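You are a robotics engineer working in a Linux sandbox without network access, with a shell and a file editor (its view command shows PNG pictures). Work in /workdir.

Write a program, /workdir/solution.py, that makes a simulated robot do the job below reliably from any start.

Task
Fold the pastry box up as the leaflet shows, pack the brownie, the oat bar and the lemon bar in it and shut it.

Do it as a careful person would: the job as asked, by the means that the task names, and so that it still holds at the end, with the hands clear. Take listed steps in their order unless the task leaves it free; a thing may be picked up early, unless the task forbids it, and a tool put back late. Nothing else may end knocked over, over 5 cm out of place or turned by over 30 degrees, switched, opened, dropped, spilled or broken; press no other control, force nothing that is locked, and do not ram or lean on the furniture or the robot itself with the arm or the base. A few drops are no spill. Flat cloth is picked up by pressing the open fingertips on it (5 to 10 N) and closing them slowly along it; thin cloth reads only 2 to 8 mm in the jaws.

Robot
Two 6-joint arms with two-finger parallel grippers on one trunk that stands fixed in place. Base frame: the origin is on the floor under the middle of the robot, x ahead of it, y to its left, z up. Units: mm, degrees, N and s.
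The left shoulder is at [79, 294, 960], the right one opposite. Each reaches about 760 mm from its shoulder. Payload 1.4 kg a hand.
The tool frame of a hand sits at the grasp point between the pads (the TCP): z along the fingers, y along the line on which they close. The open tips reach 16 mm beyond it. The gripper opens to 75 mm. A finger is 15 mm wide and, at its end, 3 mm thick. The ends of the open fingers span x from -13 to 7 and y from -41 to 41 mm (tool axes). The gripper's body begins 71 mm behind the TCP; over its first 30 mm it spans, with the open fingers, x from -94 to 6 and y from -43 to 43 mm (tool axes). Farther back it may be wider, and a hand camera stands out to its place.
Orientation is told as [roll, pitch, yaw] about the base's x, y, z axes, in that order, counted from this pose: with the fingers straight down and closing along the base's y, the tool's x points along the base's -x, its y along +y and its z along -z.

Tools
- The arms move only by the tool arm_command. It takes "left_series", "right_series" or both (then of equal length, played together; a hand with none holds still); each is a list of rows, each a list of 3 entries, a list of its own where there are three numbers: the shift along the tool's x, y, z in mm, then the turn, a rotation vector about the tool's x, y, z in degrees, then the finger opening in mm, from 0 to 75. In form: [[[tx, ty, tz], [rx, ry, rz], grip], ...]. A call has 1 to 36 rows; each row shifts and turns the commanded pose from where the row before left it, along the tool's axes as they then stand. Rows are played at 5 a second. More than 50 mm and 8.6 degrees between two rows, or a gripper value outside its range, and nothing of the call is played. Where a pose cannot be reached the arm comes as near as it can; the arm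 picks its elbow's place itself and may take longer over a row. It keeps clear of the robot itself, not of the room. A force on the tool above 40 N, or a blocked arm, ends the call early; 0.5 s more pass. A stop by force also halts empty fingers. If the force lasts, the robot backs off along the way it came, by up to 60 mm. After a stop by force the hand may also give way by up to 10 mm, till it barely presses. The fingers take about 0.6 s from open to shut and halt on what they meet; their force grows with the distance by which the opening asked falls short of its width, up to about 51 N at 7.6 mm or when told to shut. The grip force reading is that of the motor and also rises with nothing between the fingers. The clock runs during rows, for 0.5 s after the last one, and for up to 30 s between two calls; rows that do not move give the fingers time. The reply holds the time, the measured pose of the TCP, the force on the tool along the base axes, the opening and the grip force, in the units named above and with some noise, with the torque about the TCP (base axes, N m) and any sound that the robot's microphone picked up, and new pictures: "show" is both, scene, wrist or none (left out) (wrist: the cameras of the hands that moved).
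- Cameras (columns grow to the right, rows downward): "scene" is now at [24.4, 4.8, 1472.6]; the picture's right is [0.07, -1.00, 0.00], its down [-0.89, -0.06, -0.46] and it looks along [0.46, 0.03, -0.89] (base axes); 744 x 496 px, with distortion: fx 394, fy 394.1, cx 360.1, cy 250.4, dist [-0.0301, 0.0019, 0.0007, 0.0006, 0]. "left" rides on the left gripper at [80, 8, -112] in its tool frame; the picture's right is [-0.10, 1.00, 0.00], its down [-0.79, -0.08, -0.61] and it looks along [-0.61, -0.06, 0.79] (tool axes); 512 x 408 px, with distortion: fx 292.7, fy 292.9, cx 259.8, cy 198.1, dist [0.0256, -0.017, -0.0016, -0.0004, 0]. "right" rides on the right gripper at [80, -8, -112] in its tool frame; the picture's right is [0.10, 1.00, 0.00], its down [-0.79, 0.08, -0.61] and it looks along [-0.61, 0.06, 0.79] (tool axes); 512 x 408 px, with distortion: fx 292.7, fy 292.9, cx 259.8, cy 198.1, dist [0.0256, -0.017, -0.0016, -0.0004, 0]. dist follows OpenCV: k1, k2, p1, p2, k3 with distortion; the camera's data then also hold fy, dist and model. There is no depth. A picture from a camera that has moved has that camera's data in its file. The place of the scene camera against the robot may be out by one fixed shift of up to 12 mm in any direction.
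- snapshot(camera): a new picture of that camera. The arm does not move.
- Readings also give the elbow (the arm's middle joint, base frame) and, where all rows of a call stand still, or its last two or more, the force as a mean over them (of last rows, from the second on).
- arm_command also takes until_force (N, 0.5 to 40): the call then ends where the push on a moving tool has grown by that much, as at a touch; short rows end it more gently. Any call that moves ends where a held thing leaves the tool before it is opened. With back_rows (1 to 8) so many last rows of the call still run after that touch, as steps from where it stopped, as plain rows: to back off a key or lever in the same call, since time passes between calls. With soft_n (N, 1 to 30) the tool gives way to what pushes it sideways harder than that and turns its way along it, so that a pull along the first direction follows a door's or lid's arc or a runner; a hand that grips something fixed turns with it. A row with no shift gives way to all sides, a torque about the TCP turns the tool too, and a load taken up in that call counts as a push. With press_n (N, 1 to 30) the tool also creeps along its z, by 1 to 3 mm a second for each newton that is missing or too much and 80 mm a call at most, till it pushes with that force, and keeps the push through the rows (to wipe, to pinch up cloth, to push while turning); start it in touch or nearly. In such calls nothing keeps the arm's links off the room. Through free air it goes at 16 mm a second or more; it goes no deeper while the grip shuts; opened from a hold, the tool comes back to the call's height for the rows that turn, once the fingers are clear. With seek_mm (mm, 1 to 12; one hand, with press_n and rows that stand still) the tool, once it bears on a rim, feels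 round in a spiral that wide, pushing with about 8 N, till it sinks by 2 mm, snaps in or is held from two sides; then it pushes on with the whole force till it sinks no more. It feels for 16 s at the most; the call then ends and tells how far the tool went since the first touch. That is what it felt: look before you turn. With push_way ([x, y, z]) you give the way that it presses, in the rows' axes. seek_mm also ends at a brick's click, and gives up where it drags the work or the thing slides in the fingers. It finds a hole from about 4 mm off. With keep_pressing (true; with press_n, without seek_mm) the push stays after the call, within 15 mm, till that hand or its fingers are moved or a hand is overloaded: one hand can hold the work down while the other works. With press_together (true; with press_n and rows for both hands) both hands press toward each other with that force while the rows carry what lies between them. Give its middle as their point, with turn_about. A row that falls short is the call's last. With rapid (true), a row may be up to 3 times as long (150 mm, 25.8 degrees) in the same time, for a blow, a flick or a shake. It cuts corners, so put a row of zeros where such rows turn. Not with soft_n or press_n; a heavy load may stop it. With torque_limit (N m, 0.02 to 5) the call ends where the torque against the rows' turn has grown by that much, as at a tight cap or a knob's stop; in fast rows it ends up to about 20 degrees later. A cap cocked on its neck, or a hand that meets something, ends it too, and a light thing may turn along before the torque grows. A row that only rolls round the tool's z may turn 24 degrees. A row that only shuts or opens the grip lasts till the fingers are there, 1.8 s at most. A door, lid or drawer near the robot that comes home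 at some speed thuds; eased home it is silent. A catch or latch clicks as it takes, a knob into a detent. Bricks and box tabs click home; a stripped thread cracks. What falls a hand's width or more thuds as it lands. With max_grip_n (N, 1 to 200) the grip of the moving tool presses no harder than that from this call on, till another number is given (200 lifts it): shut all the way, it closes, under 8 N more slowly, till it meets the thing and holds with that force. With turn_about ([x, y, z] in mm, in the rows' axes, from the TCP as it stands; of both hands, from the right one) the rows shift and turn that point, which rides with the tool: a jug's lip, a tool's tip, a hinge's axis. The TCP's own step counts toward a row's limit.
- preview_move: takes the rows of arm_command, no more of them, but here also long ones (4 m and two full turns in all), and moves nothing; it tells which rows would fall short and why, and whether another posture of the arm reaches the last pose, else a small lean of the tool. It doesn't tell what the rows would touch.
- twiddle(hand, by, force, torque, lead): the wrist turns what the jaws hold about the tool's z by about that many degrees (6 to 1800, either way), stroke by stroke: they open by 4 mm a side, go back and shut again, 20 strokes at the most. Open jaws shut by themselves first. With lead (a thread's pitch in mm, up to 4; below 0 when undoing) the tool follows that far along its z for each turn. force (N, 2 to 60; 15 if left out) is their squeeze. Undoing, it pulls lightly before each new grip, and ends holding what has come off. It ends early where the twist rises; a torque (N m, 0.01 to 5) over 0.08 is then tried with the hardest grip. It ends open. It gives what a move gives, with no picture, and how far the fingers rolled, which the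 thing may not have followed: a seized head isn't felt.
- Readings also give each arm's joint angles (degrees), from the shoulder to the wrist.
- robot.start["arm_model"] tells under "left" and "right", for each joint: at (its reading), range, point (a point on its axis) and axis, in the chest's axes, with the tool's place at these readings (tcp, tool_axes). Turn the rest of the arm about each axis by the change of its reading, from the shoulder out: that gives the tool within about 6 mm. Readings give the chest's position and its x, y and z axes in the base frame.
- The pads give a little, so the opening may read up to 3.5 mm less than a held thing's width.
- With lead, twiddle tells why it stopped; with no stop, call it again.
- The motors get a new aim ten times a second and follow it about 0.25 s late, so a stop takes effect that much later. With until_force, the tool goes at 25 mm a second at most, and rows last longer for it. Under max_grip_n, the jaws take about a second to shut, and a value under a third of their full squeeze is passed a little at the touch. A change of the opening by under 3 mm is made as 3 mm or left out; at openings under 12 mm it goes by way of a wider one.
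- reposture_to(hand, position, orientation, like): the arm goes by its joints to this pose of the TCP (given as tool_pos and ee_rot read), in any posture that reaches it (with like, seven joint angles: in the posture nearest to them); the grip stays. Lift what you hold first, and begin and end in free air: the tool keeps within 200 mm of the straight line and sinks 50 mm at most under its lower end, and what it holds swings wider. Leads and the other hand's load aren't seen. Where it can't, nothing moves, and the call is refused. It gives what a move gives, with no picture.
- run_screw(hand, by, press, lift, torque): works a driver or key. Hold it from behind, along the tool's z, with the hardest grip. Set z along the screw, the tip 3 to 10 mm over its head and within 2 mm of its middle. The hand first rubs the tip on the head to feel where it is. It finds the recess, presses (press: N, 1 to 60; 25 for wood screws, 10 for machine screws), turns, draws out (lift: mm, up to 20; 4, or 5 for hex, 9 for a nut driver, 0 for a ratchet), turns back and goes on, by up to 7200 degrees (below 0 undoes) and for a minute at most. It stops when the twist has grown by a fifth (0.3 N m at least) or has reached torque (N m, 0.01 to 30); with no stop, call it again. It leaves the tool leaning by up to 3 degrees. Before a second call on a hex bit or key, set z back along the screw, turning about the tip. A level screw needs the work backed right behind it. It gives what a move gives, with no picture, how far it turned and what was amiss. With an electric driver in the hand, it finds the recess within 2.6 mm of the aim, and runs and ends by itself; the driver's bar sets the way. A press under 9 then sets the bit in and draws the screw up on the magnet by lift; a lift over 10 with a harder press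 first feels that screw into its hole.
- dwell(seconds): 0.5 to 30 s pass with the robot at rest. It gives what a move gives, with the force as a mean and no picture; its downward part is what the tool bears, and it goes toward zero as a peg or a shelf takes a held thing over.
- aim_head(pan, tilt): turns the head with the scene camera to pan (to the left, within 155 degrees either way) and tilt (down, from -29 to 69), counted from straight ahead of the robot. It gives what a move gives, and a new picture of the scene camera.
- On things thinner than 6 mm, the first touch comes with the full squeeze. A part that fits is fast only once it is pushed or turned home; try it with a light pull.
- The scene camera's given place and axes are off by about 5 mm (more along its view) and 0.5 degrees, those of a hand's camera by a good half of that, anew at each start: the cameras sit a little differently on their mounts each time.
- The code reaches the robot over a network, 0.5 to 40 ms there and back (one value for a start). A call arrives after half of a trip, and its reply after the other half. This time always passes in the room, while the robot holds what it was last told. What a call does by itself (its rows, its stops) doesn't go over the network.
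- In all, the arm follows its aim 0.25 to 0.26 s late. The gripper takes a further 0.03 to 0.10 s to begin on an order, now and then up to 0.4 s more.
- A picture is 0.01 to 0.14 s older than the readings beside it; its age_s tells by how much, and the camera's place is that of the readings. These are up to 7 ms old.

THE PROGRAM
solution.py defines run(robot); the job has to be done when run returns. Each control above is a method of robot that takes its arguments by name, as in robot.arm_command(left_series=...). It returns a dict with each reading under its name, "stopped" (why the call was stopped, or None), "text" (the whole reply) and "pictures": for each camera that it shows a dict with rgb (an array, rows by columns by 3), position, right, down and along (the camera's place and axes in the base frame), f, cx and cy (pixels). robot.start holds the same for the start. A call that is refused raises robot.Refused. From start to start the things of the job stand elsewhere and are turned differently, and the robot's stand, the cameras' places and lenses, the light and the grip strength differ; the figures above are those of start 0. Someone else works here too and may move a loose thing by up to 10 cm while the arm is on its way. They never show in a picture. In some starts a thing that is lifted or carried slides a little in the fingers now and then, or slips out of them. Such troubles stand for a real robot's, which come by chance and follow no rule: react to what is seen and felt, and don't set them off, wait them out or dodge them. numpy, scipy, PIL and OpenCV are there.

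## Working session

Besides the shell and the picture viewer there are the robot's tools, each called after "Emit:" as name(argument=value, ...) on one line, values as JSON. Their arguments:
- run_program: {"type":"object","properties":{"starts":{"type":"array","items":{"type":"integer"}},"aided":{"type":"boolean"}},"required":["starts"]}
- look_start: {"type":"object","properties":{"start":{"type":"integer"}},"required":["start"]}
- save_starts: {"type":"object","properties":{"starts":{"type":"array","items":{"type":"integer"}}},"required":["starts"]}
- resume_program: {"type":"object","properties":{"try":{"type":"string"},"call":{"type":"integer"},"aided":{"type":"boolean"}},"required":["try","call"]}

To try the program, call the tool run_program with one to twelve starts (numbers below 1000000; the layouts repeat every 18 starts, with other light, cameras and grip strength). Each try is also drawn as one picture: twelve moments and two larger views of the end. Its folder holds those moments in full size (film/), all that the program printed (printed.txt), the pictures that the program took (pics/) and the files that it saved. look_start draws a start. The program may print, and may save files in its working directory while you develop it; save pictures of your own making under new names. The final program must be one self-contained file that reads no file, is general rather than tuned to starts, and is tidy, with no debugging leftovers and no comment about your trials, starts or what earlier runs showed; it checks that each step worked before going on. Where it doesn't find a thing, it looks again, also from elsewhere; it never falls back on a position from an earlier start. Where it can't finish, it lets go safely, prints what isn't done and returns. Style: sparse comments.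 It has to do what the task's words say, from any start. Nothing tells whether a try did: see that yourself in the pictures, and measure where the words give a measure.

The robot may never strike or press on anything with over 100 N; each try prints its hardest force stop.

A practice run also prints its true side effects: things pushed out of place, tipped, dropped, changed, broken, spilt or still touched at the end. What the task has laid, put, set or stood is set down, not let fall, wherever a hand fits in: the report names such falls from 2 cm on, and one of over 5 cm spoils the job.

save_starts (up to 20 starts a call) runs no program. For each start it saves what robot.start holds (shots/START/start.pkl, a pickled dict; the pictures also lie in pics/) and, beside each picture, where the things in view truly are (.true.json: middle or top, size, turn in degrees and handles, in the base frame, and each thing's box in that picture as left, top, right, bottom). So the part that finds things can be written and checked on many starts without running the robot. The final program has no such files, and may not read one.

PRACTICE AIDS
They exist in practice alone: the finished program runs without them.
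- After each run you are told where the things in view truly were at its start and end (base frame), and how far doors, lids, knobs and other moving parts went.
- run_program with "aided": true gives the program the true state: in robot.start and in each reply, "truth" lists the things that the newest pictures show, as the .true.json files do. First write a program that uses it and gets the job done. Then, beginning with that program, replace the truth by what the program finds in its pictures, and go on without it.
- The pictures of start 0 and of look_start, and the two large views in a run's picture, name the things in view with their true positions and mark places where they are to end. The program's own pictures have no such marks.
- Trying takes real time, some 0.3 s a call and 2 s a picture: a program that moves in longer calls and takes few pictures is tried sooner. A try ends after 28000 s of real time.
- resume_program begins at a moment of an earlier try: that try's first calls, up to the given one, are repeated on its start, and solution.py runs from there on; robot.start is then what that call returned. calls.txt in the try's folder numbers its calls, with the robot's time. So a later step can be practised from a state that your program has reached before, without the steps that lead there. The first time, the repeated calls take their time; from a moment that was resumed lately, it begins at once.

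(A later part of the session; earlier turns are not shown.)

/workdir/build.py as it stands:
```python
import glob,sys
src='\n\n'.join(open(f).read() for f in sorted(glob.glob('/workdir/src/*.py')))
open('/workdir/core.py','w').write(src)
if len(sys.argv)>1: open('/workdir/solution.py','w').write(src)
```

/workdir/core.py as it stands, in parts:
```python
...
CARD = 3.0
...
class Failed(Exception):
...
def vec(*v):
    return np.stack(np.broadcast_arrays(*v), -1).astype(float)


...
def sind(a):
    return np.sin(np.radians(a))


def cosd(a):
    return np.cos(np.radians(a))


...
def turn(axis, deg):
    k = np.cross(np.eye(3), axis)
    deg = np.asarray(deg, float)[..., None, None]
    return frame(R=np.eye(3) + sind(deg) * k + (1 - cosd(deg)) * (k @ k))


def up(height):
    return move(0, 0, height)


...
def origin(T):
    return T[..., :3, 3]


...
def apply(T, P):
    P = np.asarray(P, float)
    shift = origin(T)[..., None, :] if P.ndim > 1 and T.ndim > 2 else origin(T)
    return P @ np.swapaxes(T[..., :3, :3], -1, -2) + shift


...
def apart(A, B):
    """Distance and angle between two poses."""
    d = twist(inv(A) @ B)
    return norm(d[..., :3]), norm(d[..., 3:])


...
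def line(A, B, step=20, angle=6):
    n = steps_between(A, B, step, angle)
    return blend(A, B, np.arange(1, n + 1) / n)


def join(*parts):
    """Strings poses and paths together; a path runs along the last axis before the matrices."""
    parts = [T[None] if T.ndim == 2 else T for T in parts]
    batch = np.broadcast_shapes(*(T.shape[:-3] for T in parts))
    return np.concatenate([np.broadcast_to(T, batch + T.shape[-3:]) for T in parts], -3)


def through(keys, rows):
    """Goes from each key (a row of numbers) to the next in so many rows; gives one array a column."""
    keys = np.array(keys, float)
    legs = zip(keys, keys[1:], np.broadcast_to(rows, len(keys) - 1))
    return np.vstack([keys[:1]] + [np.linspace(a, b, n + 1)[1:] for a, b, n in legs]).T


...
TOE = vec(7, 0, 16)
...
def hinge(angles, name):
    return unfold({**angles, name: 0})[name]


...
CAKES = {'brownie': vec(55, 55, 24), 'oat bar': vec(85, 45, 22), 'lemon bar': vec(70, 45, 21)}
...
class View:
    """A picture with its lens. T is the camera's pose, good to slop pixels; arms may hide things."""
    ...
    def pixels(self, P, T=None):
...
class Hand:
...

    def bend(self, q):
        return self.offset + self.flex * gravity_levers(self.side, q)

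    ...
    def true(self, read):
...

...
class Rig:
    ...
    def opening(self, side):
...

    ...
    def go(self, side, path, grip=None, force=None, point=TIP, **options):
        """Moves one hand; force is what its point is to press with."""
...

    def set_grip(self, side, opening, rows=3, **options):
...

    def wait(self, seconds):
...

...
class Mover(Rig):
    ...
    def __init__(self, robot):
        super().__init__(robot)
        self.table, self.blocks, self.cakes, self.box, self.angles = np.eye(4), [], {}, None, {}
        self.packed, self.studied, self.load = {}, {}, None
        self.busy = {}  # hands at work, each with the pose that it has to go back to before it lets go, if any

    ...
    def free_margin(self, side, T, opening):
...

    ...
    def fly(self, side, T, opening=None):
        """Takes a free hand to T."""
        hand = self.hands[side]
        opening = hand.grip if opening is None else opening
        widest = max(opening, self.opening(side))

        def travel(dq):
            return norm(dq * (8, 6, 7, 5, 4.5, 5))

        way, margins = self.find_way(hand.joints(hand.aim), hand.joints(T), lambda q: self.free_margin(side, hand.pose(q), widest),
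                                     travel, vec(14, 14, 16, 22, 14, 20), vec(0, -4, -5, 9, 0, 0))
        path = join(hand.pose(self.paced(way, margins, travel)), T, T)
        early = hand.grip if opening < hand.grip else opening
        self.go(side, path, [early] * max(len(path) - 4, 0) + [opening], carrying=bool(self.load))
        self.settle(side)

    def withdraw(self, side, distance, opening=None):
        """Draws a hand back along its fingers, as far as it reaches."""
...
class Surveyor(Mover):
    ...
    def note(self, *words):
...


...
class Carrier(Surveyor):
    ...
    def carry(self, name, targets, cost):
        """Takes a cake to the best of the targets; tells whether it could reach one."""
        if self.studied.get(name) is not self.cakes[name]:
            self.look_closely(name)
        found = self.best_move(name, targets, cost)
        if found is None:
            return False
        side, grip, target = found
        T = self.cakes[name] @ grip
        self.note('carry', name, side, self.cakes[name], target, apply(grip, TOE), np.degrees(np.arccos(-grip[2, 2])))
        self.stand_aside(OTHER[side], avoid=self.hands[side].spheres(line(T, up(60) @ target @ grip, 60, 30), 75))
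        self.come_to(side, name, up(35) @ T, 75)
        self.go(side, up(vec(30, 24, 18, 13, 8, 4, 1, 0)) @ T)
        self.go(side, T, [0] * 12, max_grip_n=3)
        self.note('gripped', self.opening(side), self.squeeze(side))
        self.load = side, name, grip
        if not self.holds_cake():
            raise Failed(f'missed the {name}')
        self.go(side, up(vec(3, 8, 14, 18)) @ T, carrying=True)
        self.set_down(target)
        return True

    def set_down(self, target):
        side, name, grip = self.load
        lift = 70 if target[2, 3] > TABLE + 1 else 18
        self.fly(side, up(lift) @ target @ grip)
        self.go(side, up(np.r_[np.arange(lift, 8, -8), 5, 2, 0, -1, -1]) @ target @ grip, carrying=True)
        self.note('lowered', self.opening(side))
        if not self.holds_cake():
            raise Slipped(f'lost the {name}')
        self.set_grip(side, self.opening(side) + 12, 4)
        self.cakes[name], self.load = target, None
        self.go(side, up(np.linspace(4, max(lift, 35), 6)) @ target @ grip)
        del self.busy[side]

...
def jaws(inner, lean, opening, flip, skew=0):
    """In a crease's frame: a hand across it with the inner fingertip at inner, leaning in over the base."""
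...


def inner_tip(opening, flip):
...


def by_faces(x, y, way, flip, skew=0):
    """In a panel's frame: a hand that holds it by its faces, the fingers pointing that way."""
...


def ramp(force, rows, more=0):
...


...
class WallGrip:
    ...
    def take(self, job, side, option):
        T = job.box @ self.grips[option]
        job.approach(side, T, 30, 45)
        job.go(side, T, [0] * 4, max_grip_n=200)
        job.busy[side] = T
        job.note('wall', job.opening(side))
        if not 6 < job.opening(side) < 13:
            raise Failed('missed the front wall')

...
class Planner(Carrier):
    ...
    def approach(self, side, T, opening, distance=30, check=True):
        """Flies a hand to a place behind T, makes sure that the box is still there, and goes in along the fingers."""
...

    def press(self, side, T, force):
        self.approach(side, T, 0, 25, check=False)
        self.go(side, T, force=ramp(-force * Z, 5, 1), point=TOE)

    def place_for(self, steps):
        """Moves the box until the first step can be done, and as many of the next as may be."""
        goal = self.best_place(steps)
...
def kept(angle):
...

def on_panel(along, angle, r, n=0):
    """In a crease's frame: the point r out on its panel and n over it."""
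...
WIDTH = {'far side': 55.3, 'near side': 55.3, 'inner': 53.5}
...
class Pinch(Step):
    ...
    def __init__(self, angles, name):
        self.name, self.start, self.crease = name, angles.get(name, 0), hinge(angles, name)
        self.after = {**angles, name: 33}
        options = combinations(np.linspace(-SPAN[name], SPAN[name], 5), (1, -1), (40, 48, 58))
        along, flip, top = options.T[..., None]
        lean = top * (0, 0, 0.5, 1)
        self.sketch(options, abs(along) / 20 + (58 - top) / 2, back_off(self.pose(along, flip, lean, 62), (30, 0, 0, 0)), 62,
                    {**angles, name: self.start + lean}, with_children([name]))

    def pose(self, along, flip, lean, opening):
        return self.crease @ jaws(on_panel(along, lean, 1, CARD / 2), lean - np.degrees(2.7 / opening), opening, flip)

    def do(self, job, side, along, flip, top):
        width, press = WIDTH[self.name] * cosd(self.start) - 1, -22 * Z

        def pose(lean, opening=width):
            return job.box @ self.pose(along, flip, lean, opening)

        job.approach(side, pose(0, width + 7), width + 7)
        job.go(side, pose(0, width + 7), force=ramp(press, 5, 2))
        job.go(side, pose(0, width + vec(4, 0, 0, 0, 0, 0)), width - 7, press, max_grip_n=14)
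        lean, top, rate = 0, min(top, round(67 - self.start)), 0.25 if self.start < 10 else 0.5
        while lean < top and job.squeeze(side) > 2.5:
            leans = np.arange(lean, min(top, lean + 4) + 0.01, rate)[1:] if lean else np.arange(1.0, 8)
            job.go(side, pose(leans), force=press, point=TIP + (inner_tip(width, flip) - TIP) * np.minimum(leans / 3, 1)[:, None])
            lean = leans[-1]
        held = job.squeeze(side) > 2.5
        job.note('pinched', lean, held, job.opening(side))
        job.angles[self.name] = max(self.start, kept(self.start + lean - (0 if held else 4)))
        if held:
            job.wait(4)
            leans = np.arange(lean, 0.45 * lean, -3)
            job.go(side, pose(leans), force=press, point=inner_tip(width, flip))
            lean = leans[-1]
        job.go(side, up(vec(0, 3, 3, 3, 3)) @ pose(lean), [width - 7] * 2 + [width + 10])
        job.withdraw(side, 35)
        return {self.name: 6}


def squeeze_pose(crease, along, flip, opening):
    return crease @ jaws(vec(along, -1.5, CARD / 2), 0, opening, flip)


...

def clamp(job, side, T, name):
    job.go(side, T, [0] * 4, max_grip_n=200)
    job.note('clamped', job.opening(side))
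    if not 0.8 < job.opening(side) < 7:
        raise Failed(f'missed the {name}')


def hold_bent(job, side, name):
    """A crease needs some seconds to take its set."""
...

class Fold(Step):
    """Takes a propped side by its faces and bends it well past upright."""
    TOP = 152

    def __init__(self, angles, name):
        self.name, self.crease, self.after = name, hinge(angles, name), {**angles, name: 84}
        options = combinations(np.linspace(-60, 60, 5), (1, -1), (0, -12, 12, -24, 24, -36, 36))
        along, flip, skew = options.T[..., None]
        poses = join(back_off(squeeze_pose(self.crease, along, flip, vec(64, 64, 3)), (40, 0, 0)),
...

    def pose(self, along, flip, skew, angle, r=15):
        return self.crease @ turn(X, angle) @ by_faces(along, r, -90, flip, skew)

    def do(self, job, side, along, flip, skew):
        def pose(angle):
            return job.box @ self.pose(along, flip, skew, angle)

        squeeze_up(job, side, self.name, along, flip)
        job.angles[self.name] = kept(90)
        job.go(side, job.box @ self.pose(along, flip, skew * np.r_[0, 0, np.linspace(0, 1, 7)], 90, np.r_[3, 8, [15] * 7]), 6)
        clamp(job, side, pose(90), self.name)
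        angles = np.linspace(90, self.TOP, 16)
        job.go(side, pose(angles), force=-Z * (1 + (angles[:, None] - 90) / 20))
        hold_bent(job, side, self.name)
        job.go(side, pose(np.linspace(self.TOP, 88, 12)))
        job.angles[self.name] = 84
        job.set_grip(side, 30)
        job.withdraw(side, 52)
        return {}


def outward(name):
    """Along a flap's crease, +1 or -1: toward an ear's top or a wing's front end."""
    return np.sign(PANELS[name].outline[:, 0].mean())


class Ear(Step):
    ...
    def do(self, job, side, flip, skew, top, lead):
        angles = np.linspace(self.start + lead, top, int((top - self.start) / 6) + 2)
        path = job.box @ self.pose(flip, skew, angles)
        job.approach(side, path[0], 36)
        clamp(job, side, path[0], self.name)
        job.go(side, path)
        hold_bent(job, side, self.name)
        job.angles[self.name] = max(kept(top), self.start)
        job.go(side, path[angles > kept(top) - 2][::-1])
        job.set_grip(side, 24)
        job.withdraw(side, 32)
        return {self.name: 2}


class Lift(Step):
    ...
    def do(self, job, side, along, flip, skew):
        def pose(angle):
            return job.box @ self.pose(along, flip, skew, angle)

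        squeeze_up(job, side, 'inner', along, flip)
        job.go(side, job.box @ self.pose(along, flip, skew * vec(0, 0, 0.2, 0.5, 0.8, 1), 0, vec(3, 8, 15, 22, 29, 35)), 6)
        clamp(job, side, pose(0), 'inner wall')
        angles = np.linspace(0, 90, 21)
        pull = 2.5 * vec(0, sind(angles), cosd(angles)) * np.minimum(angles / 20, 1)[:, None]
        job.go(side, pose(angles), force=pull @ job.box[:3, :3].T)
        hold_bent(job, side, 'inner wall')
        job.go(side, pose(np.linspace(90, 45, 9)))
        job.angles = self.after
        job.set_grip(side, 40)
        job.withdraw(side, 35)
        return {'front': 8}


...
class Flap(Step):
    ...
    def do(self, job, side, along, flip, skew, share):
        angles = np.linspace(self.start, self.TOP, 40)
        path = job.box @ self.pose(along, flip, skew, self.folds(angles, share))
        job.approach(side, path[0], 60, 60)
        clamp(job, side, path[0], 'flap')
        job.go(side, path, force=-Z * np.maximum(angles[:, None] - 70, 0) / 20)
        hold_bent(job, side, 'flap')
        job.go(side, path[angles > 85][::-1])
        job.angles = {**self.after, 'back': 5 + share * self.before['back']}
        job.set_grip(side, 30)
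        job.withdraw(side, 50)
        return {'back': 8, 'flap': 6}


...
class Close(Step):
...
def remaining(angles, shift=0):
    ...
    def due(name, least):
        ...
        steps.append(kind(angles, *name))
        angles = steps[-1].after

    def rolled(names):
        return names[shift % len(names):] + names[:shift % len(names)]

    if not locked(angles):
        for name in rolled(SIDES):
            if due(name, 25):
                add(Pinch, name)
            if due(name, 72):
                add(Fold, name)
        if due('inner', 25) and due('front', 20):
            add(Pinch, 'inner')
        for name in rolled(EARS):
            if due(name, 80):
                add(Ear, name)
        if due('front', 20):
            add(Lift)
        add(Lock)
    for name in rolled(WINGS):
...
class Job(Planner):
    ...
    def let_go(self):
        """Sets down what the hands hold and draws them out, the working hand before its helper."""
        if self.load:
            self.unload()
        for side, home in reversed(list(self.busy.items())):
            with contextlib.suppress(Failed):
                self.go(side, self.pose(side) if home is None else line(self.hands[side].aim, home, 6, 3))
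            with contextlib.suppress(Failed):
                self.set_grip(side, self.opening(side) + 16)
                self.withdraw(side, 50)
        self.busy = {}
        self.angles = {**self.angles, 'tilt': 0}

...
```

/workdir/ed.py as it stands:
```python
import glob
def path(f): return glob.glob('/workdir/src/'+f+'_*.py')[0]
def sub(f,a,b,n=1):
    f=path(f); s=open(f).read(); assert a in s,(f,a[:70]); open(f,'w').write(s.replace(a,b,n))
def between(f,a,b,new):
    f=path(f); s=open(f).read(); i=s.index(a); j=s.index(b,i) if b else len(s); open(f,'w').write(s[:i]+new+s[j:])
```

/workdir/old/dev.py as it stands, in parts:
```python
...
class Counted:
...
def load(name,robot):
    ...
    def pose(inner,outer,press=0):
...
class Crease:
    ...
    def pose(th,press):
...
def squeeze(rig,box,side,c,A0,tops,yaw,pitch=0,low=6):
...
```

Emit:
resume_program(try="085_start3", call=89, aided=true)

```text
start 3: the program crashed; ended at 360 s after 98 calls; force stops 0; side effects: bake box left side is still touched; picture: runs/086_start3/film.png
truly, at the start (base frame, mm): pastry box middle [392.0, 137.0, 741.0], turned 23.0 degrees; brownie middle [585.0, 1.0, 752.0], turned 2.0 degrees; pastry box inside top [392.0, 138.0, 743.0], turned 23.0 degrees; oat bar middle [650.0, 108.0, 751.0], turned 114.0 degrees; lemon bar middle [565.0, -116.0, 750.0], turned 11.0 degrees; pastry box back wall middle [344.0, 251.0, 741.0], turned to -0.0 degrees (shut 90.0, open 0.0); pastry box left back ear middle [235.0, 203.0, 741.0], turned to 0.0 degrees (shut 90.0, open 0.0); pastry box left side middle [282.0, 90.0, 741.0], turned to 0.0 degrees (shut 90.0, open 0.0); pastry box left front ear middle [330.0, -23.0, 741.0], turned to -0.0 degrees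 (shut 90.0, open 0.0); pastry box right back ear middle [455.0, 296.0, 741.0], turned to 0.0 degrees (shut 90.0, open 0.0); pastry box lid middle [298.0, 361.0, 741.0], turned to 0.0 degrees (shut 90.0, open 0.0); pastry box right side middle [502.0, 183.0, 741.0], turned to 0.0 degrees (shut 90.0, open 0.0); pastry box left lid wing middle [196.0, 322.0, 741.0], turned to 0.0 degrees (shut 90.0, open 0.0); pastry box right lid wing middle [397.0, 406.0, 741.0], turned to 0.0 degrees (shut 90.0, open 0.0); pastry box front wall middle [440.0, 22.0, 741.0], turned to -0.0 degrees (shut 90.0, open 0.0); pastry box wall top middle [452.0, -7.0, 741.0], turned to -0.0 degrees (shut 90.0, open 0.0)
truly, at the end (base frame, mm): pastry box middle [393.0, 139.0, 741.0], turned 23.0 degrees; brownie middle [585.0, 1.0, 752.0], turned 2.0 degrees; pastry box inside top [392.0, 141.0, 743.0], turned 23.0 degrees; oat bar middle [650.0, 108.0, 751.0], turned 114.0 degrees; lemon bar middle [565.0, -116.0, 750.0], turned 11.0 degrees; pastry box left side middle [288.0, 95.0, 758.0], turned to 37.5 degrees (shut 90.0, open 0.0); pastry box left back ear middle [241.0, 208.0, 759.0], turned to 1.2 degrees (shut 90.0, open 0.0); pastry box back wall middle [345.0, 254.0, 742.0], turned to 0.0 degrees (shut 90.0, open 0.0); pastry box left front ear middle [336.0, -18.0, 758.0], turned to 0.2 degrees (shut 90.0, open 0.0); pastry box front wall middle [441.0, 25.0, 742.0], turned to 0.5 degrees (shut 90.0, open 0.0); pastry box right side middle [481.0, 176.0, 769.0], turned to 80.8 degrees (shut 90.0, open 0.0); pastry box left lid wing middle [197.0, 325.0, 742.0], turned to 1.0 degrees (shut 90.0, open 0.0); pastry box wall top middle [453.0, -4.0, 742.0], turned to 0.0 degrees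 (shut 90.0, open 0.0); pastry box right back ear middle [434.0, 290.0, 769.0], turned to -0.7 degrees (shut 90.0, open 0.0); pastry box lid middle [298.0, 363.0, 742.0], turned to 0.0 degrees (shut 90.0, open 0.0); pastry box inner wall middle [465.0, -32.0, 742.0], turned to 0.0 degrees (shut 90.0, open 0.0)
truly, parts that move: pastry box back wall turns from 90 (shut) to 0 (open) degrees: -0 at the start, -0.2 to 1.5 on the way, 0 at the end; pastry box left back ear turns from 90 (shut) to 0 (open) degrees: 0 at the start, 0 to 1.3 on the way, 1.2 at the end; pastry box left side turns from 90 (shut) to 0 (open) degrees: 0 at the start, 0 to 49.5 on the way, 37.5 at the end; pastry box left front ear turns from 90 (shut) to 0 (open) degrees: -0 at the start, -0 to 0.7 on the way, 0.2 at the end; pastry box right back ear turns from 90 (shut) to 0 (open) degrees: 0 at the start, -5.3 to 0 on the way, -0.7 at the end; pastry box lid turns from 90 (shut) to 0 (open) degrees: 0 at the start, -0.2 to 0 on the way, 0 at the end; pastry box right side turns from 90 (shut) to 0 (open) degrees: 0 at the start, 0 to 137.3 on the way, 80.8 at the end; pastry box left lid wing turns from 90 (shut) to 0 (open) degrees: 0 at the start, 0 to 1.1 on the way, 1 at the end
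. -4. 22.]
   near side=11 box [393.0, 138.0, 749.0] 22.0 4 o 48.1 g 14 lag [-2.   5.5  7.9] [-3. -3. 21.]
   near side=13 box [393.0, 138.0, 742.0] 22.0 0 o 48.1 g 14 lag [-1.4  6.   8.3] [-2. -1. 22.]
   near side=18 box [393.0, 138.0, 741.0] 22.0 0 o 48.1 g 14 lag [-4.8  6.   8.8] [-1. -2. 24.]
   near side=22 box [393.0, 138.0, 741.0] 22.0 0 o 48.1 g 13 lag [-8.1  5.7 10.2] [ 1. -3. 21.]
   near side=25 box [393.0, 138.0, 741.0] 22.0 0 o 48.1 g 14 lag [-11.5   5.7  11.2] [ 0. -1. 24.]
   near side=29 box [393.0, 138.0, 741.0] 22.0 0 o 48.1 g 13 lag [-14.8   5.7  13. ] [-1. -1. 24.]
   near side=34 box [393.0, 138.0, 741.0] 22.0 0 o 48.1 g 13 lag [-17.9   5.8  15.4] [ 1. -0. 24.]
   near side=37 box [393.0, 138.0, 741.0] 22.0 0 o 48.1 g 14 lag [-21.4   5.6  17.8] [ 1. -1. 24.]
   near side=42 box [393.0, 138.0, 741.0] 22.0 0 o 48.1 g 14 lag [-23.9   5.4  20.9] [ 0. -0. 23.]
   near side=45 box [393.0, 138.0, 741.0] 22.0 0 o 48.1 g 13 lag [-26.5   5.5  23.9] [ 3. -1. 23.]
   near side=50 box [393.0, 138.0, 741.0] 22.0 0 o 48.1 g 14 lag [-28.8   4.6  27.7] [ 2. -1. 23.]
[167] pinched 43.0 True 48.1
   near side=29 box [393.0, 138.0, 741.0] 22.0 0 o 48.1 g 13 lag [-14.8   5.8  12.8] [ 2. -2. 25.]
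   near side=27 box [394.0, 138.0, 742.0] 22.0 0 o 59.1 g 0 lag [-5.1  0.4  0.9] [ 0. -0. -1.]
   near side=27 box [394.0, 138.0, 742.0] 22.0 0 o 59.1 g 0 lag [-4.1 -0.2 -0.1] [-1.  0. -2.]
   near side=27 box [394.0, 138.0, 742.0] 22.0 0 o 38.1 g 0 lag [-2.2  0.4  1. ] [ 1. -0. -1.]
[178] observe (383.7 134.9 0 y22.2) 376/394 near side 35>24 (27) err [-10.3  -3.1   0.2]
   near side=27 box [394.0, 138.0, 742.0] 22.0 0 o 62.1 g 0 lag [-3.   0.3  0.7] [ 1. -0. -0.]
   near side=27 box [394.0, 138.0, 742.0] 22.0 0 o 62.1 g 0 lag [-2.5  0.1  1.4] [-0.  0.  0.]
   near side=27 box [394.0, 138.0, 741.0] 22.0 0 o 62.1 g 0 lag [0.4 3.1 4.4] [-2.  1. 11.]
   near side=38 box [393.0, 139.0, 741.0] 23.0 0 o 40.0 g 30 lag [-20.9  -2.2  10.1] [-7. -5. 26.]
[187] squeezed 40.0
Traceback (most recent call last):
  File "solution.py", line 21, in run
    squeeze_up(J,s,'near side',30,1)
    ~~~~~~~~~~^^^^^^^^^^^^^^^^^^^^^^
  File "/workdir/core.py", line 2056, in squeeze_up
    raise Failed(f'the {name} did not stand up')
core.Failed: the near side did not stand up
```

```bash
cd /workdir && head -32 runs/086_start3/printed.txt | cut -c1-150;  ls runs/086_start3/pics | grep png | tr '\n' ' '
```

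```text
[94] squeezed 3.2
[96] clamped 2.2
115 far side=106 box [384.0, 137.0, 750.0] 22.0 5 o 2.4 g 50 lag [-3.   0.  -0.4] [ 4. -2.  3.]
130 far side=114 box [383.0, 135.0, 752.0] 22.0 7 o 6.2 g 51 lag [-1.6 -0.2  4.9] [ 3. -1. 23.]
140 far side=121 box [383.0, 136.0, 750.0] 21.0 5 o 11.3 g 50 lag [1.  0.1 5. ] [ 1. -3. 20.]
147 far side=136 box [388.0, 136.0, 750.0] 19.0 5 o 4.3 g 50 lag [ 3.6 -2.2  4.1] [-2.  0. 17.]
154 far side=136 box [389.0, 136.0, 749.0] 19.0 5 o 10.3 g 50 lag [ 5.6 -3.2  6. ] [-3.  7. 27.]
[112] observe (385.1 134.7 0 y22.4) 272/285 err [-8.9 -2.3  0.4]
set far side=81 box [394.0, 137.0, 742.0] 22.0 0 o 0.0 g 37 lag [ 1.1 -0.8 -0.9] [ 2. -1.  1.]
[113] Pinch near side left [30.  1. 48.] 25.0
[131] pinched 48.0 True 50.5
[138] observe (383.6 135.1 0 y22.3) 352/387 near side 23>24 (24) err [-10.4  -2.9   0.3]
[138] Pinch near side left [30.  1. 48.] 25.0
   near side=24 box [394.0, 138.0, 742.0] 22.0 0 o 56.7 g 0 lag [-3.6 -0.4  1.7] [ 0. -0.  1.]
   near side=23 box [394.0, 138.0, 741.0] 22.0 0 o 56.7 g 0 lag [-4.   0.3  3.1] [-0. -1.  2.]
   near side=12 box [393.0, 138.0, 747.0] 22.0 3 o 56.4 g 0 lag [-2.7  5.2  8.1] [-3. -4. 22.]
   near side=11 box [393.0, 138.0, 749.0] 22.0 4 o 48.1 g 14 lag [-2.   5.5  7.9] [-3. -3. 21.]
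   near side=13 box [393.0, 138.0, 742.0] 22.0 0 o 48.1 g 14 lag [-1.4  6.   8.3] [-2. -1. 22.]
   near side=18 box [393.0, 138.0, 741.0] 22.0 0 o 48.1 g 14 lag [-4.8  6.   8.8] [-1. -2. 24.]
   near side=22 box [393.0, 138.0, 741.0] 22.0 0 o 48.1 g 13 lag [-8.1  5.7 10.2] [ 1. -3. 21.]
   near side=25 box [393.0, 138.0, 741.0] 22.0 0 o 48.1 g 14 lag [-11.5   5.7  11.2] [ 0. -1. 24.]
   near side=29 box [393.0, 138.0, 741.0] 22.0 0 o 48.1 g 13 lag [-14.8   5.7  13. ] [-1. -1. 24.]
   near side=34 box [393.0, 138.0, 741.0] 22.0 0 o 48.1 g 13 lag [-17.9   5.8  15.4] [ 1. -0. 24.]
   near side=37 box [393.0, 138.0, 741.0] 22.0 0 o 48.1 g 14 lag [-21.4   5.6  17.8] [ 1. -1. 24.]
   near side=42 box [393.0, 138.0, 741.0] 22.0 0 o 48.1 g 14 lag [-23.9   5.4  20.9] [ 0. -0. 23.]
   near side=45 box [393.0, 138.0, 741.0] 22.0 0 o 48.1 g 13 lag [-26.5   5.5  23.9] [ 3. -1. 23.]
   near side=50 box [393.0, 138.0, 741.0] 22.0 0 o 48.1 g 14 lag [-28.8   4.6  27.7] [ 2. -1. 23.]
[167] pinched 43.0 True 48.1
   near side=29 box [393.0, 138.0, 741.0] 22.0 0 o 48.1 g 13 lag [-14.8   5.8  12.8] [ 2. -2. 25.]
   near side=27 box [394.0, 138.0, 742.0] 22.0 0 o 59.1 g 0 lag [-5.1  0.4  0.9] [ 0. -0. -1.]
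   near side=27 box [394.0, 138.0, 742.0] 22.0 0 o 59.1 g 0 lag [-4.1 -0.2 -0.1] [-1.  0. -2.]
   near side=27 box [394.0, 138.0, 742.0] 22.0 0 o 38.1 g 0 lag [-2.2  0.4  1. ] [ 1. -0. -1.]
113_scene.png 115_scene.png 123_scene.png 125_scene.png 127_scene.png 129_scene.png 131_scene.png 138_scene.png 139_scene.png 142_scene.png 165_left.png 167_scene.png 169_scene.png 170_scene.png 172_scene.png 174_scene.png 176_scene.png 178_scene.png 180_scene.png 182_scene.png 184_scene.png 186_scene.png 188_scene.png 190_scene.png 192_scene.png 194_scene.png 196_scene.png 199_scene.png 201_scene.png 203_scene.png 204_left.png 206_scene.png 207_scene.png 209_scene.png 210_scene.png 212_scene.png 214_scene.png 216_scene.png 
```

```bash
cd /workdir
python3 lg.py 084_start15 right 401 409 | cut -c1-130; python3 lg.py 084_start15 left 526 531 | cut -c1-130;  python3 lg.py 085_start0 right 135 140 | cut -c1-130; grep -n "left the tool" runs/085_start0/full.txt | cut -c1-200 | head
```

```text
401 x3 | tip [ 450.  -261.9    1.1] lag [-0.   2.8  6.9] rot [-0.6  0.5  0.2] o 54.9 g 0.1 F [-1.  0. 11.] 
402 x20 | tip [ 442.7 -237.8    0.7] lag [0.9 0.8 6.5] rot [ 0.1  0.3 -0.1] o 7.7 g 7.3 F [-3. -1. 15.] 
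403 x4 | tip [ 443.3 -239.2    1.2] lag [ 1.6 -0.7  7. ] rot [ 0.7  0.3 -0.2] o 2.2 g 53.1 F [-1. -1. 14.] 
404 x6 | tip [ 443.3 -238.2   37.5] lag [ 2.6 -0.8 -2.7] rot [ 0.7 -0.2 -0.4] o 6.5 g 0.6 F [ 0. -2. -2.] 
405 x4 | tip [ 443.2 -237.8   38.2] lag [ 2.4 -0.5 -2. ] rot [ 0.6 -0.1 -0.3] o 2.0 g 53.5 F [ 1. -1. -0.] 
406 x21 | tip [ 426.5 -180.9   93.8] lag [ 5.3 -8.3 -3.9] rot [ 2.8 -0.1 -0.9] o 2.0 g 53.0 F [-1. -3. -3.] 
407 dwell | tip [ 426.6 -180.5   94.1] lag [ 5.4 -7.9 -3.6] rot [ 2.8 -0.1 -0.9] o 2.0 g 53.4 F [ 0. -3. -4.] 
408 x9 | tip [ 435.9 -215.1   78.8] lag [ 0.3  4.6 -2. ] rot [-0.6  0.   0.1] o 2.0 g 52.8 F [ 0.  2. -2.] 
409 x3 | tip [ 436.6 -216.1   78.7] lag [ 1.   3.6 -2.1] rot [-0.6  0.   0.2] o 40.1 g 0.0 F [-2. -1. -0.] 
526 x4 | tip [468.1 210.1 170.4] lag [-0.5 -0.1 -1.6] rot [-0.2  0.5  0. ] o 2.0 g 53.0 F [0. 0. 0.] 
527 x36 | tip [472.7 251.5  10.1] lag [0.6 4.9 4.7] rot [-1.8 -0.2  0.7] o 2.0 g 52.7 F [-2.  5.  1.] 
528 x4 | tip [470.6 249.4   6.5] lag [0.5 5.4 8.5] rot [-2.1 -0.3  1.4] o 2.0 g 52.8 F [-2.  4.  6.] 
529 dwell | tip [470.7 249.2   6.6] lag [0.6 5.2 8.6] rot [-2.2 -0.3  1.4] o 2.0 g 52.7 F [0. 2. 4.] 
530 x18 | tip [478.1 265.3  15.4] lag [ 0.   1.5 -0.4] rot [-0.3  0.2  0.2] o 2.0 g 52.7 F [ 0. -0.  1.] 
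531 x3 | tip [477.1 265.2  14.4] lag [-1.   1.4 -1.4] rot [-0.4  0.3  0.3] o 30.1 g 0.1 F [-1.  0. -0.] 
136 x8 | tip [608.4  88.5  10.8] lag [ 1.1 -1.3  1.1] rot [ 0.2  0.2 -0. ] o 74.9 g 0.1 F [1. 0. 1.] 
137 x12 | tip [608.1  88.8   9. ] lag [ 0.8 -1.  -0.6] rot [ 0.  -0.2  0.1] o 42.1 g 1.7 F [ 0. -1.  0.] 
138 x4 | tip [607.5  88.8  28.2] lag [0. 0. 0.] rot [0. 0. 0.] o 25.4 g 0.0 F [ 6.  4. -2.] 
139 repos | tip [607.8  89.2  28.9] lag [0.3 0.3 0.7] rot [ 0.  -0.1 -0.1] o 13.7 g 0.0 F [ 6.  4. -1.] 
140 dwell | tip [607.2  88.9  28.1] lag [-0.3  0.1 -0.1] rot [-0.   0.1 -0. ] o 0.0 g 19.5 F [ 2.  1. -1.] 
21:  [93] stopped row 19 (left hand): the held thing left the tool; 
35:  [138] stopped row 4 (right hand): the held thing left the tool; 
36:[139] TROUBLE stopped in row 4 (right hand): the held thing left the tool; the commanded pose is now the measured one
64:  [265] stopped row 20 (left hand): the held thing left the tool; 
```

```bash
cd /workdir && cat > e1.py <<'E'
from ed import *
between('j',"def clamp(job, side, T, name):","class Fold(Step):",'''def bend(job, side, path, name, force=None):
    """Clamps a panel, takes it along the path and holds it there: a crease needs some seconds to take its set."""
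    job.go(side, path[0], [0] * 4, max_grip_n=200)
    job.note('clamped', job.opening(side))
    if not 0.8 < job.opening(side) < 7:
        raise Failed(f'missed the {name}')
    job.busy[side] = path
    job.go(side, path, force=force)
    job.wait(8)
    job.note('turned', job.opening(side))
    if job.opening(side) < 0.8:
        raise Failed(f'the {name} slipped out')


''')
between('j',"def squeeze_pose(","def bend(",'''def squeeze_pose(crease, along, flip, opening, height=CARD / 2):
    return crease @ jaws(vec(along, -1.5, height), 0, opening, flip)


def squeeze_up(job, side, name, along, flip):
    """Shuts the jaws on a propped panel, which stands it upright between them."""
    crease = job.box @ hinge(job.angles, name)
    wide = min(71, WIDTH[name] * cosd(job.angles[name]) + 9)
    job.approach(side, squeeze_pose(crease, along, flip, wide), wide + 3, 30 + 25 * sind(job.angles[name]))
    job.go(side, squeeze_pose(crease, along, flip, wide), force=ramp(-18 * Z, 4), point=inner_tip(wide, flip))
    openings = np.r_[np.linspace(wide, 3, int(wide / 3.2) + 2), 3, 3]
    press = -Z * np.interp(openings, (20, 35), (10, 18))[:, None]
    job.go(side, squeeze_pose(crease, along, flip, openings), openings, press, inner_tip(openings, flip), max_grip_n=30)
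    job.note('squeezed', job.opening(side))
    if 7 < job.opening(side) < 32:
        job.set_grip(side, 0, 4, max_grip_n=200)
    if job.opening(side) > 9:
        job.angles[name] = 22
        raise Failed(f'the {name} did not stand up')
    job.angles[name] = kept(90)


''')
between('j',"        def pose(angle):\n            return job.box @ self.pose(along, flip, skew, angle)\n\n        squeeze_up(job, side, self.name","def outward",'''        def pose(angle):
            return up(np.interp(angle, (90, 130), (0, 4))) @ job.box @ self.pose(along, flip, skew, angle)

        squeeze_up(job, side, self.name, along, flip)
        job.wait(3)
        # The jaws would lift the blank if they slid up the loaded card, so they open for the higher grip.
        openings, heights = through([(3, 1.5), (48, 1.5), (48, 15), (6, 15)], (6, 3, 9))
        job.go(side, squeeze_pose(job.box @ self.crease, along, flip, openings, heights), openings, max_grip_n=200)
        job.go(side, job.box @ self.pose(along, flip, skew * np.linspace(0, 1, 7), 90), 6)
        bend(job, side, pose(np.linspace(90, self.TOP, 16)), self.name)
        job.go(side, pose(np.linspace(self.TOP, 88, 12)))
        job.angles[self.name] = 84
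        job.set_grip(side, 30)
        job.withdraw(side, 52)
        return {}


''')
sub('j',"""    def pose(self, along, flip, skew, angle, r=15):
        return self.crease @ turn(X, angle) @ by_faces(along, r, -90, flip, skew)""","""    def pose(self, along, flip, skew, angle):
        return self.crease @ turn(X, angle) @ by_faces(along, 15, -90, flip, skew)""")
sub('j',"""        clamp(job, side, path[0], self.name)
        job.go(side, path)
        hold_bent(job, side, self.name)
""","""        bend(job, side, path, self.name)
""")
sub('k',"""        clamp(job, side, path[0], self.name)
        job.go(side, path)
        hold_bent(job, side, self.name)
""","""        bend(job, side, path, self.name)
""")
sub('j',"""        clamp(job, side, pose(0), 'inner wall')
""","")
sub('j',"""        job.go(side, pose(angles), force=pull @ job.box[:3, :3].T)
        hold_bent(job, side, 'inner wall')
""","""        bend(job, side, pose(angles), 'inner wall', pull @ job.box[:3, :3].T)
""")
sub('k',"""        clamp(job, side, path[0], 'flap')
        job.go(side, path, force=-Z * np.maximum(angles[:, None] - 70, 0) / 20)
        hold_bent(job, side, 'flap')
""","""        bend(job, side, path, 'flap', -Z * np.maximum(angles[:, None] - 70, 0) / 30)
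""")
# pinch
sub('j',"self.after = {**angles, name: 33}","self.after, self.root = {**angles, name: 36}, np.interp(self.start, (8, 18), (1, -2))")
sub('j',"jaws(on_panel(along, lean, 1, CARD / 2)","jaws(on_panel(along, lean, self.root, CARD / 2)")
sub('j',"width, press = WIDTH[self.name] * cosd(self.start) - 1, -22 * Z","width, press = WIDTH[self.name] * cosd(self.start) - self.root, -22 * Z")
sub('j',"""        job.go(side, pose(0, width + vec(4, 0, 0, 0, 0, 0)), width - 7, press, max_grip_n=14)
        lean, top, rate = 0, min(top, round(67 - self.start))""","""        job.go(side, pose(0, width + vec(4, 0, 0, 0, 0, 0)), width - 7, press, max_grip_n=14)
        if self.start > 8 and job.squeeze(side) < 8:
            job.go(side, pose(0, [width - 4] * 6), width - 16, press)
        lean, top, rate = 0, min(top, round(78 - self.start))""")
sub('j',"[width - 7] * 2 + [width + 10])","[job.hands[side].grip] * 2 + [width + 10])")
sub('k',"if due(name, 25):","if due(name, 31):")
sub('k',"if due('inner', 25) and","if due('inner', 31) and")
# letting go
between('l',"        for side, home in reversed","        self.busy = {}","""        for side, way in reversed(list(self.busy.items())):
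            with contextlib.suppress(Failed):
                if way is None:
                    self.go(side, self.pose(side))
                else:
                    i = np.argmin(sum(apart(way, self.pose(side))))
                    self.go(side, join(line(self.hands[side].aim, way[i], 6, 3), way[i // 2:i + 1][::-1]))
            with contextlib.suppress(Failed):
                self.set_grip(side, max(self.opening(side) + 16, 36) if self.opening(side) > 0.8 else 0, 4, max_grip_n=200)
                self.withdraw(side, 55)
""")
sub('i',"job.busy[side] = T\n","job.busy[side] = join(T)\n")
sub('f',"each with the pose that it has to go back to before it lets go, if any","each with the way that it has to go back along before it lets go, if any")
sub('f',"""        opening = hand.grip if opening is None else opening
        widest = max(opening, self.opening(side))
""","""        opening = hand.grip if opening is None else opening
        if opening < hand.grip and self.free_margin(side, hand.aim, np.linspace(opening, hand.grip, 12)).min() < 0:
            self.withdraw(side, 35)
        if opening < hand.grip:
            self.set_grip(side, opening, max_grip_n=200)
""")
sub('f',"hand.pose(q), widest),","hand.pose(q), hand.grip),")
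sub('f',"""        early = hand.grip if opening < hand.grip else opening
        self.go(side, path, [early] * max(len(path) - 4, 0) + [opening], carrying=bool(self.load))
""","""        self.go(side, path, [hand.grip] * (len(path) - 2) + [opening], carrying=bool(self.load))
""")
sub('i',"""        self.go(side, T, force=ramp(-force * Z, 5, 1), point=TOE)
""","""        self.go(side, T, force=ramp(-force * Z, 5, 1), point=TOE)
        if apply(self.pose(side), TOE)[2] > apply(T, TOE)[2] + 7:
            raise Failed('the fingertip met something on its way down')
""")
sub('h',"""        self.go(side, T, [0] * 12, max_grip_n=3)
        self.note('gripped', self.opening(side), self.squeeze(side))
""","""        for force in (3, 4, 5):
            self.go(side, T, [0] * (12 if force == 3 else 6), max_grip_n=force)
            self.note('gripped', self.opening(side), self.squeeze(side))
            if self.squeeze(side) > 3:
                break
""")
sub('h',"self.set_grip(side, self.opening(side) + 12, 4)","self.set_grip(side, self.opening(side) + 14, 4)")
E
python3 e1.py && python3 build.py && cat > cv.py <<'E'
from dev import *
import glob,json
ims=[]
def crop(v,P,r,k):
    u=v.pixels(P).astype(int); im=np.pad(v.rgb,((200,200),(200,200),(0,0)))[u[1]+200-r:u[1]+200+r,u[0]+200-r:u[0]+200+r]
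    return cv2.resize(im[...,::-1],(k,k),interpolation=cv2.INTER_CUBIC)
for f in sorted(glob.glob('runs/08[45]*/close_*.pkl')+glob.glob('runs/08[45]*/still_*.pkl')):
    d=pickle.load(open(f,'rb')); v=unpack_view(d['view']); ims.append(crop(v,origin(d['near'])+10*Z,85,150))
for s in range(18):
    r=pickle.load(open(f'shots/{s}/start.pkl','rb')); v=View(r['pictures']['scene'])
    for t in json.load(open(glob.glob(f'shots/{s}/pics/*scene.true.json')[0]))['things']:
        if t['name'] in CAKES and s%2: ims.append(crop(v,np.array(t['centre']),30,150))
ims+=[0*ims[0]]*(-len(ims)%10)
cv2.imwrite('v/a.png',np.vstack([np.hstack(ims[i:i+10]) for i in range(0,len(ims),10)]))
E
python3 cv.py
```

```text
(no output)
```

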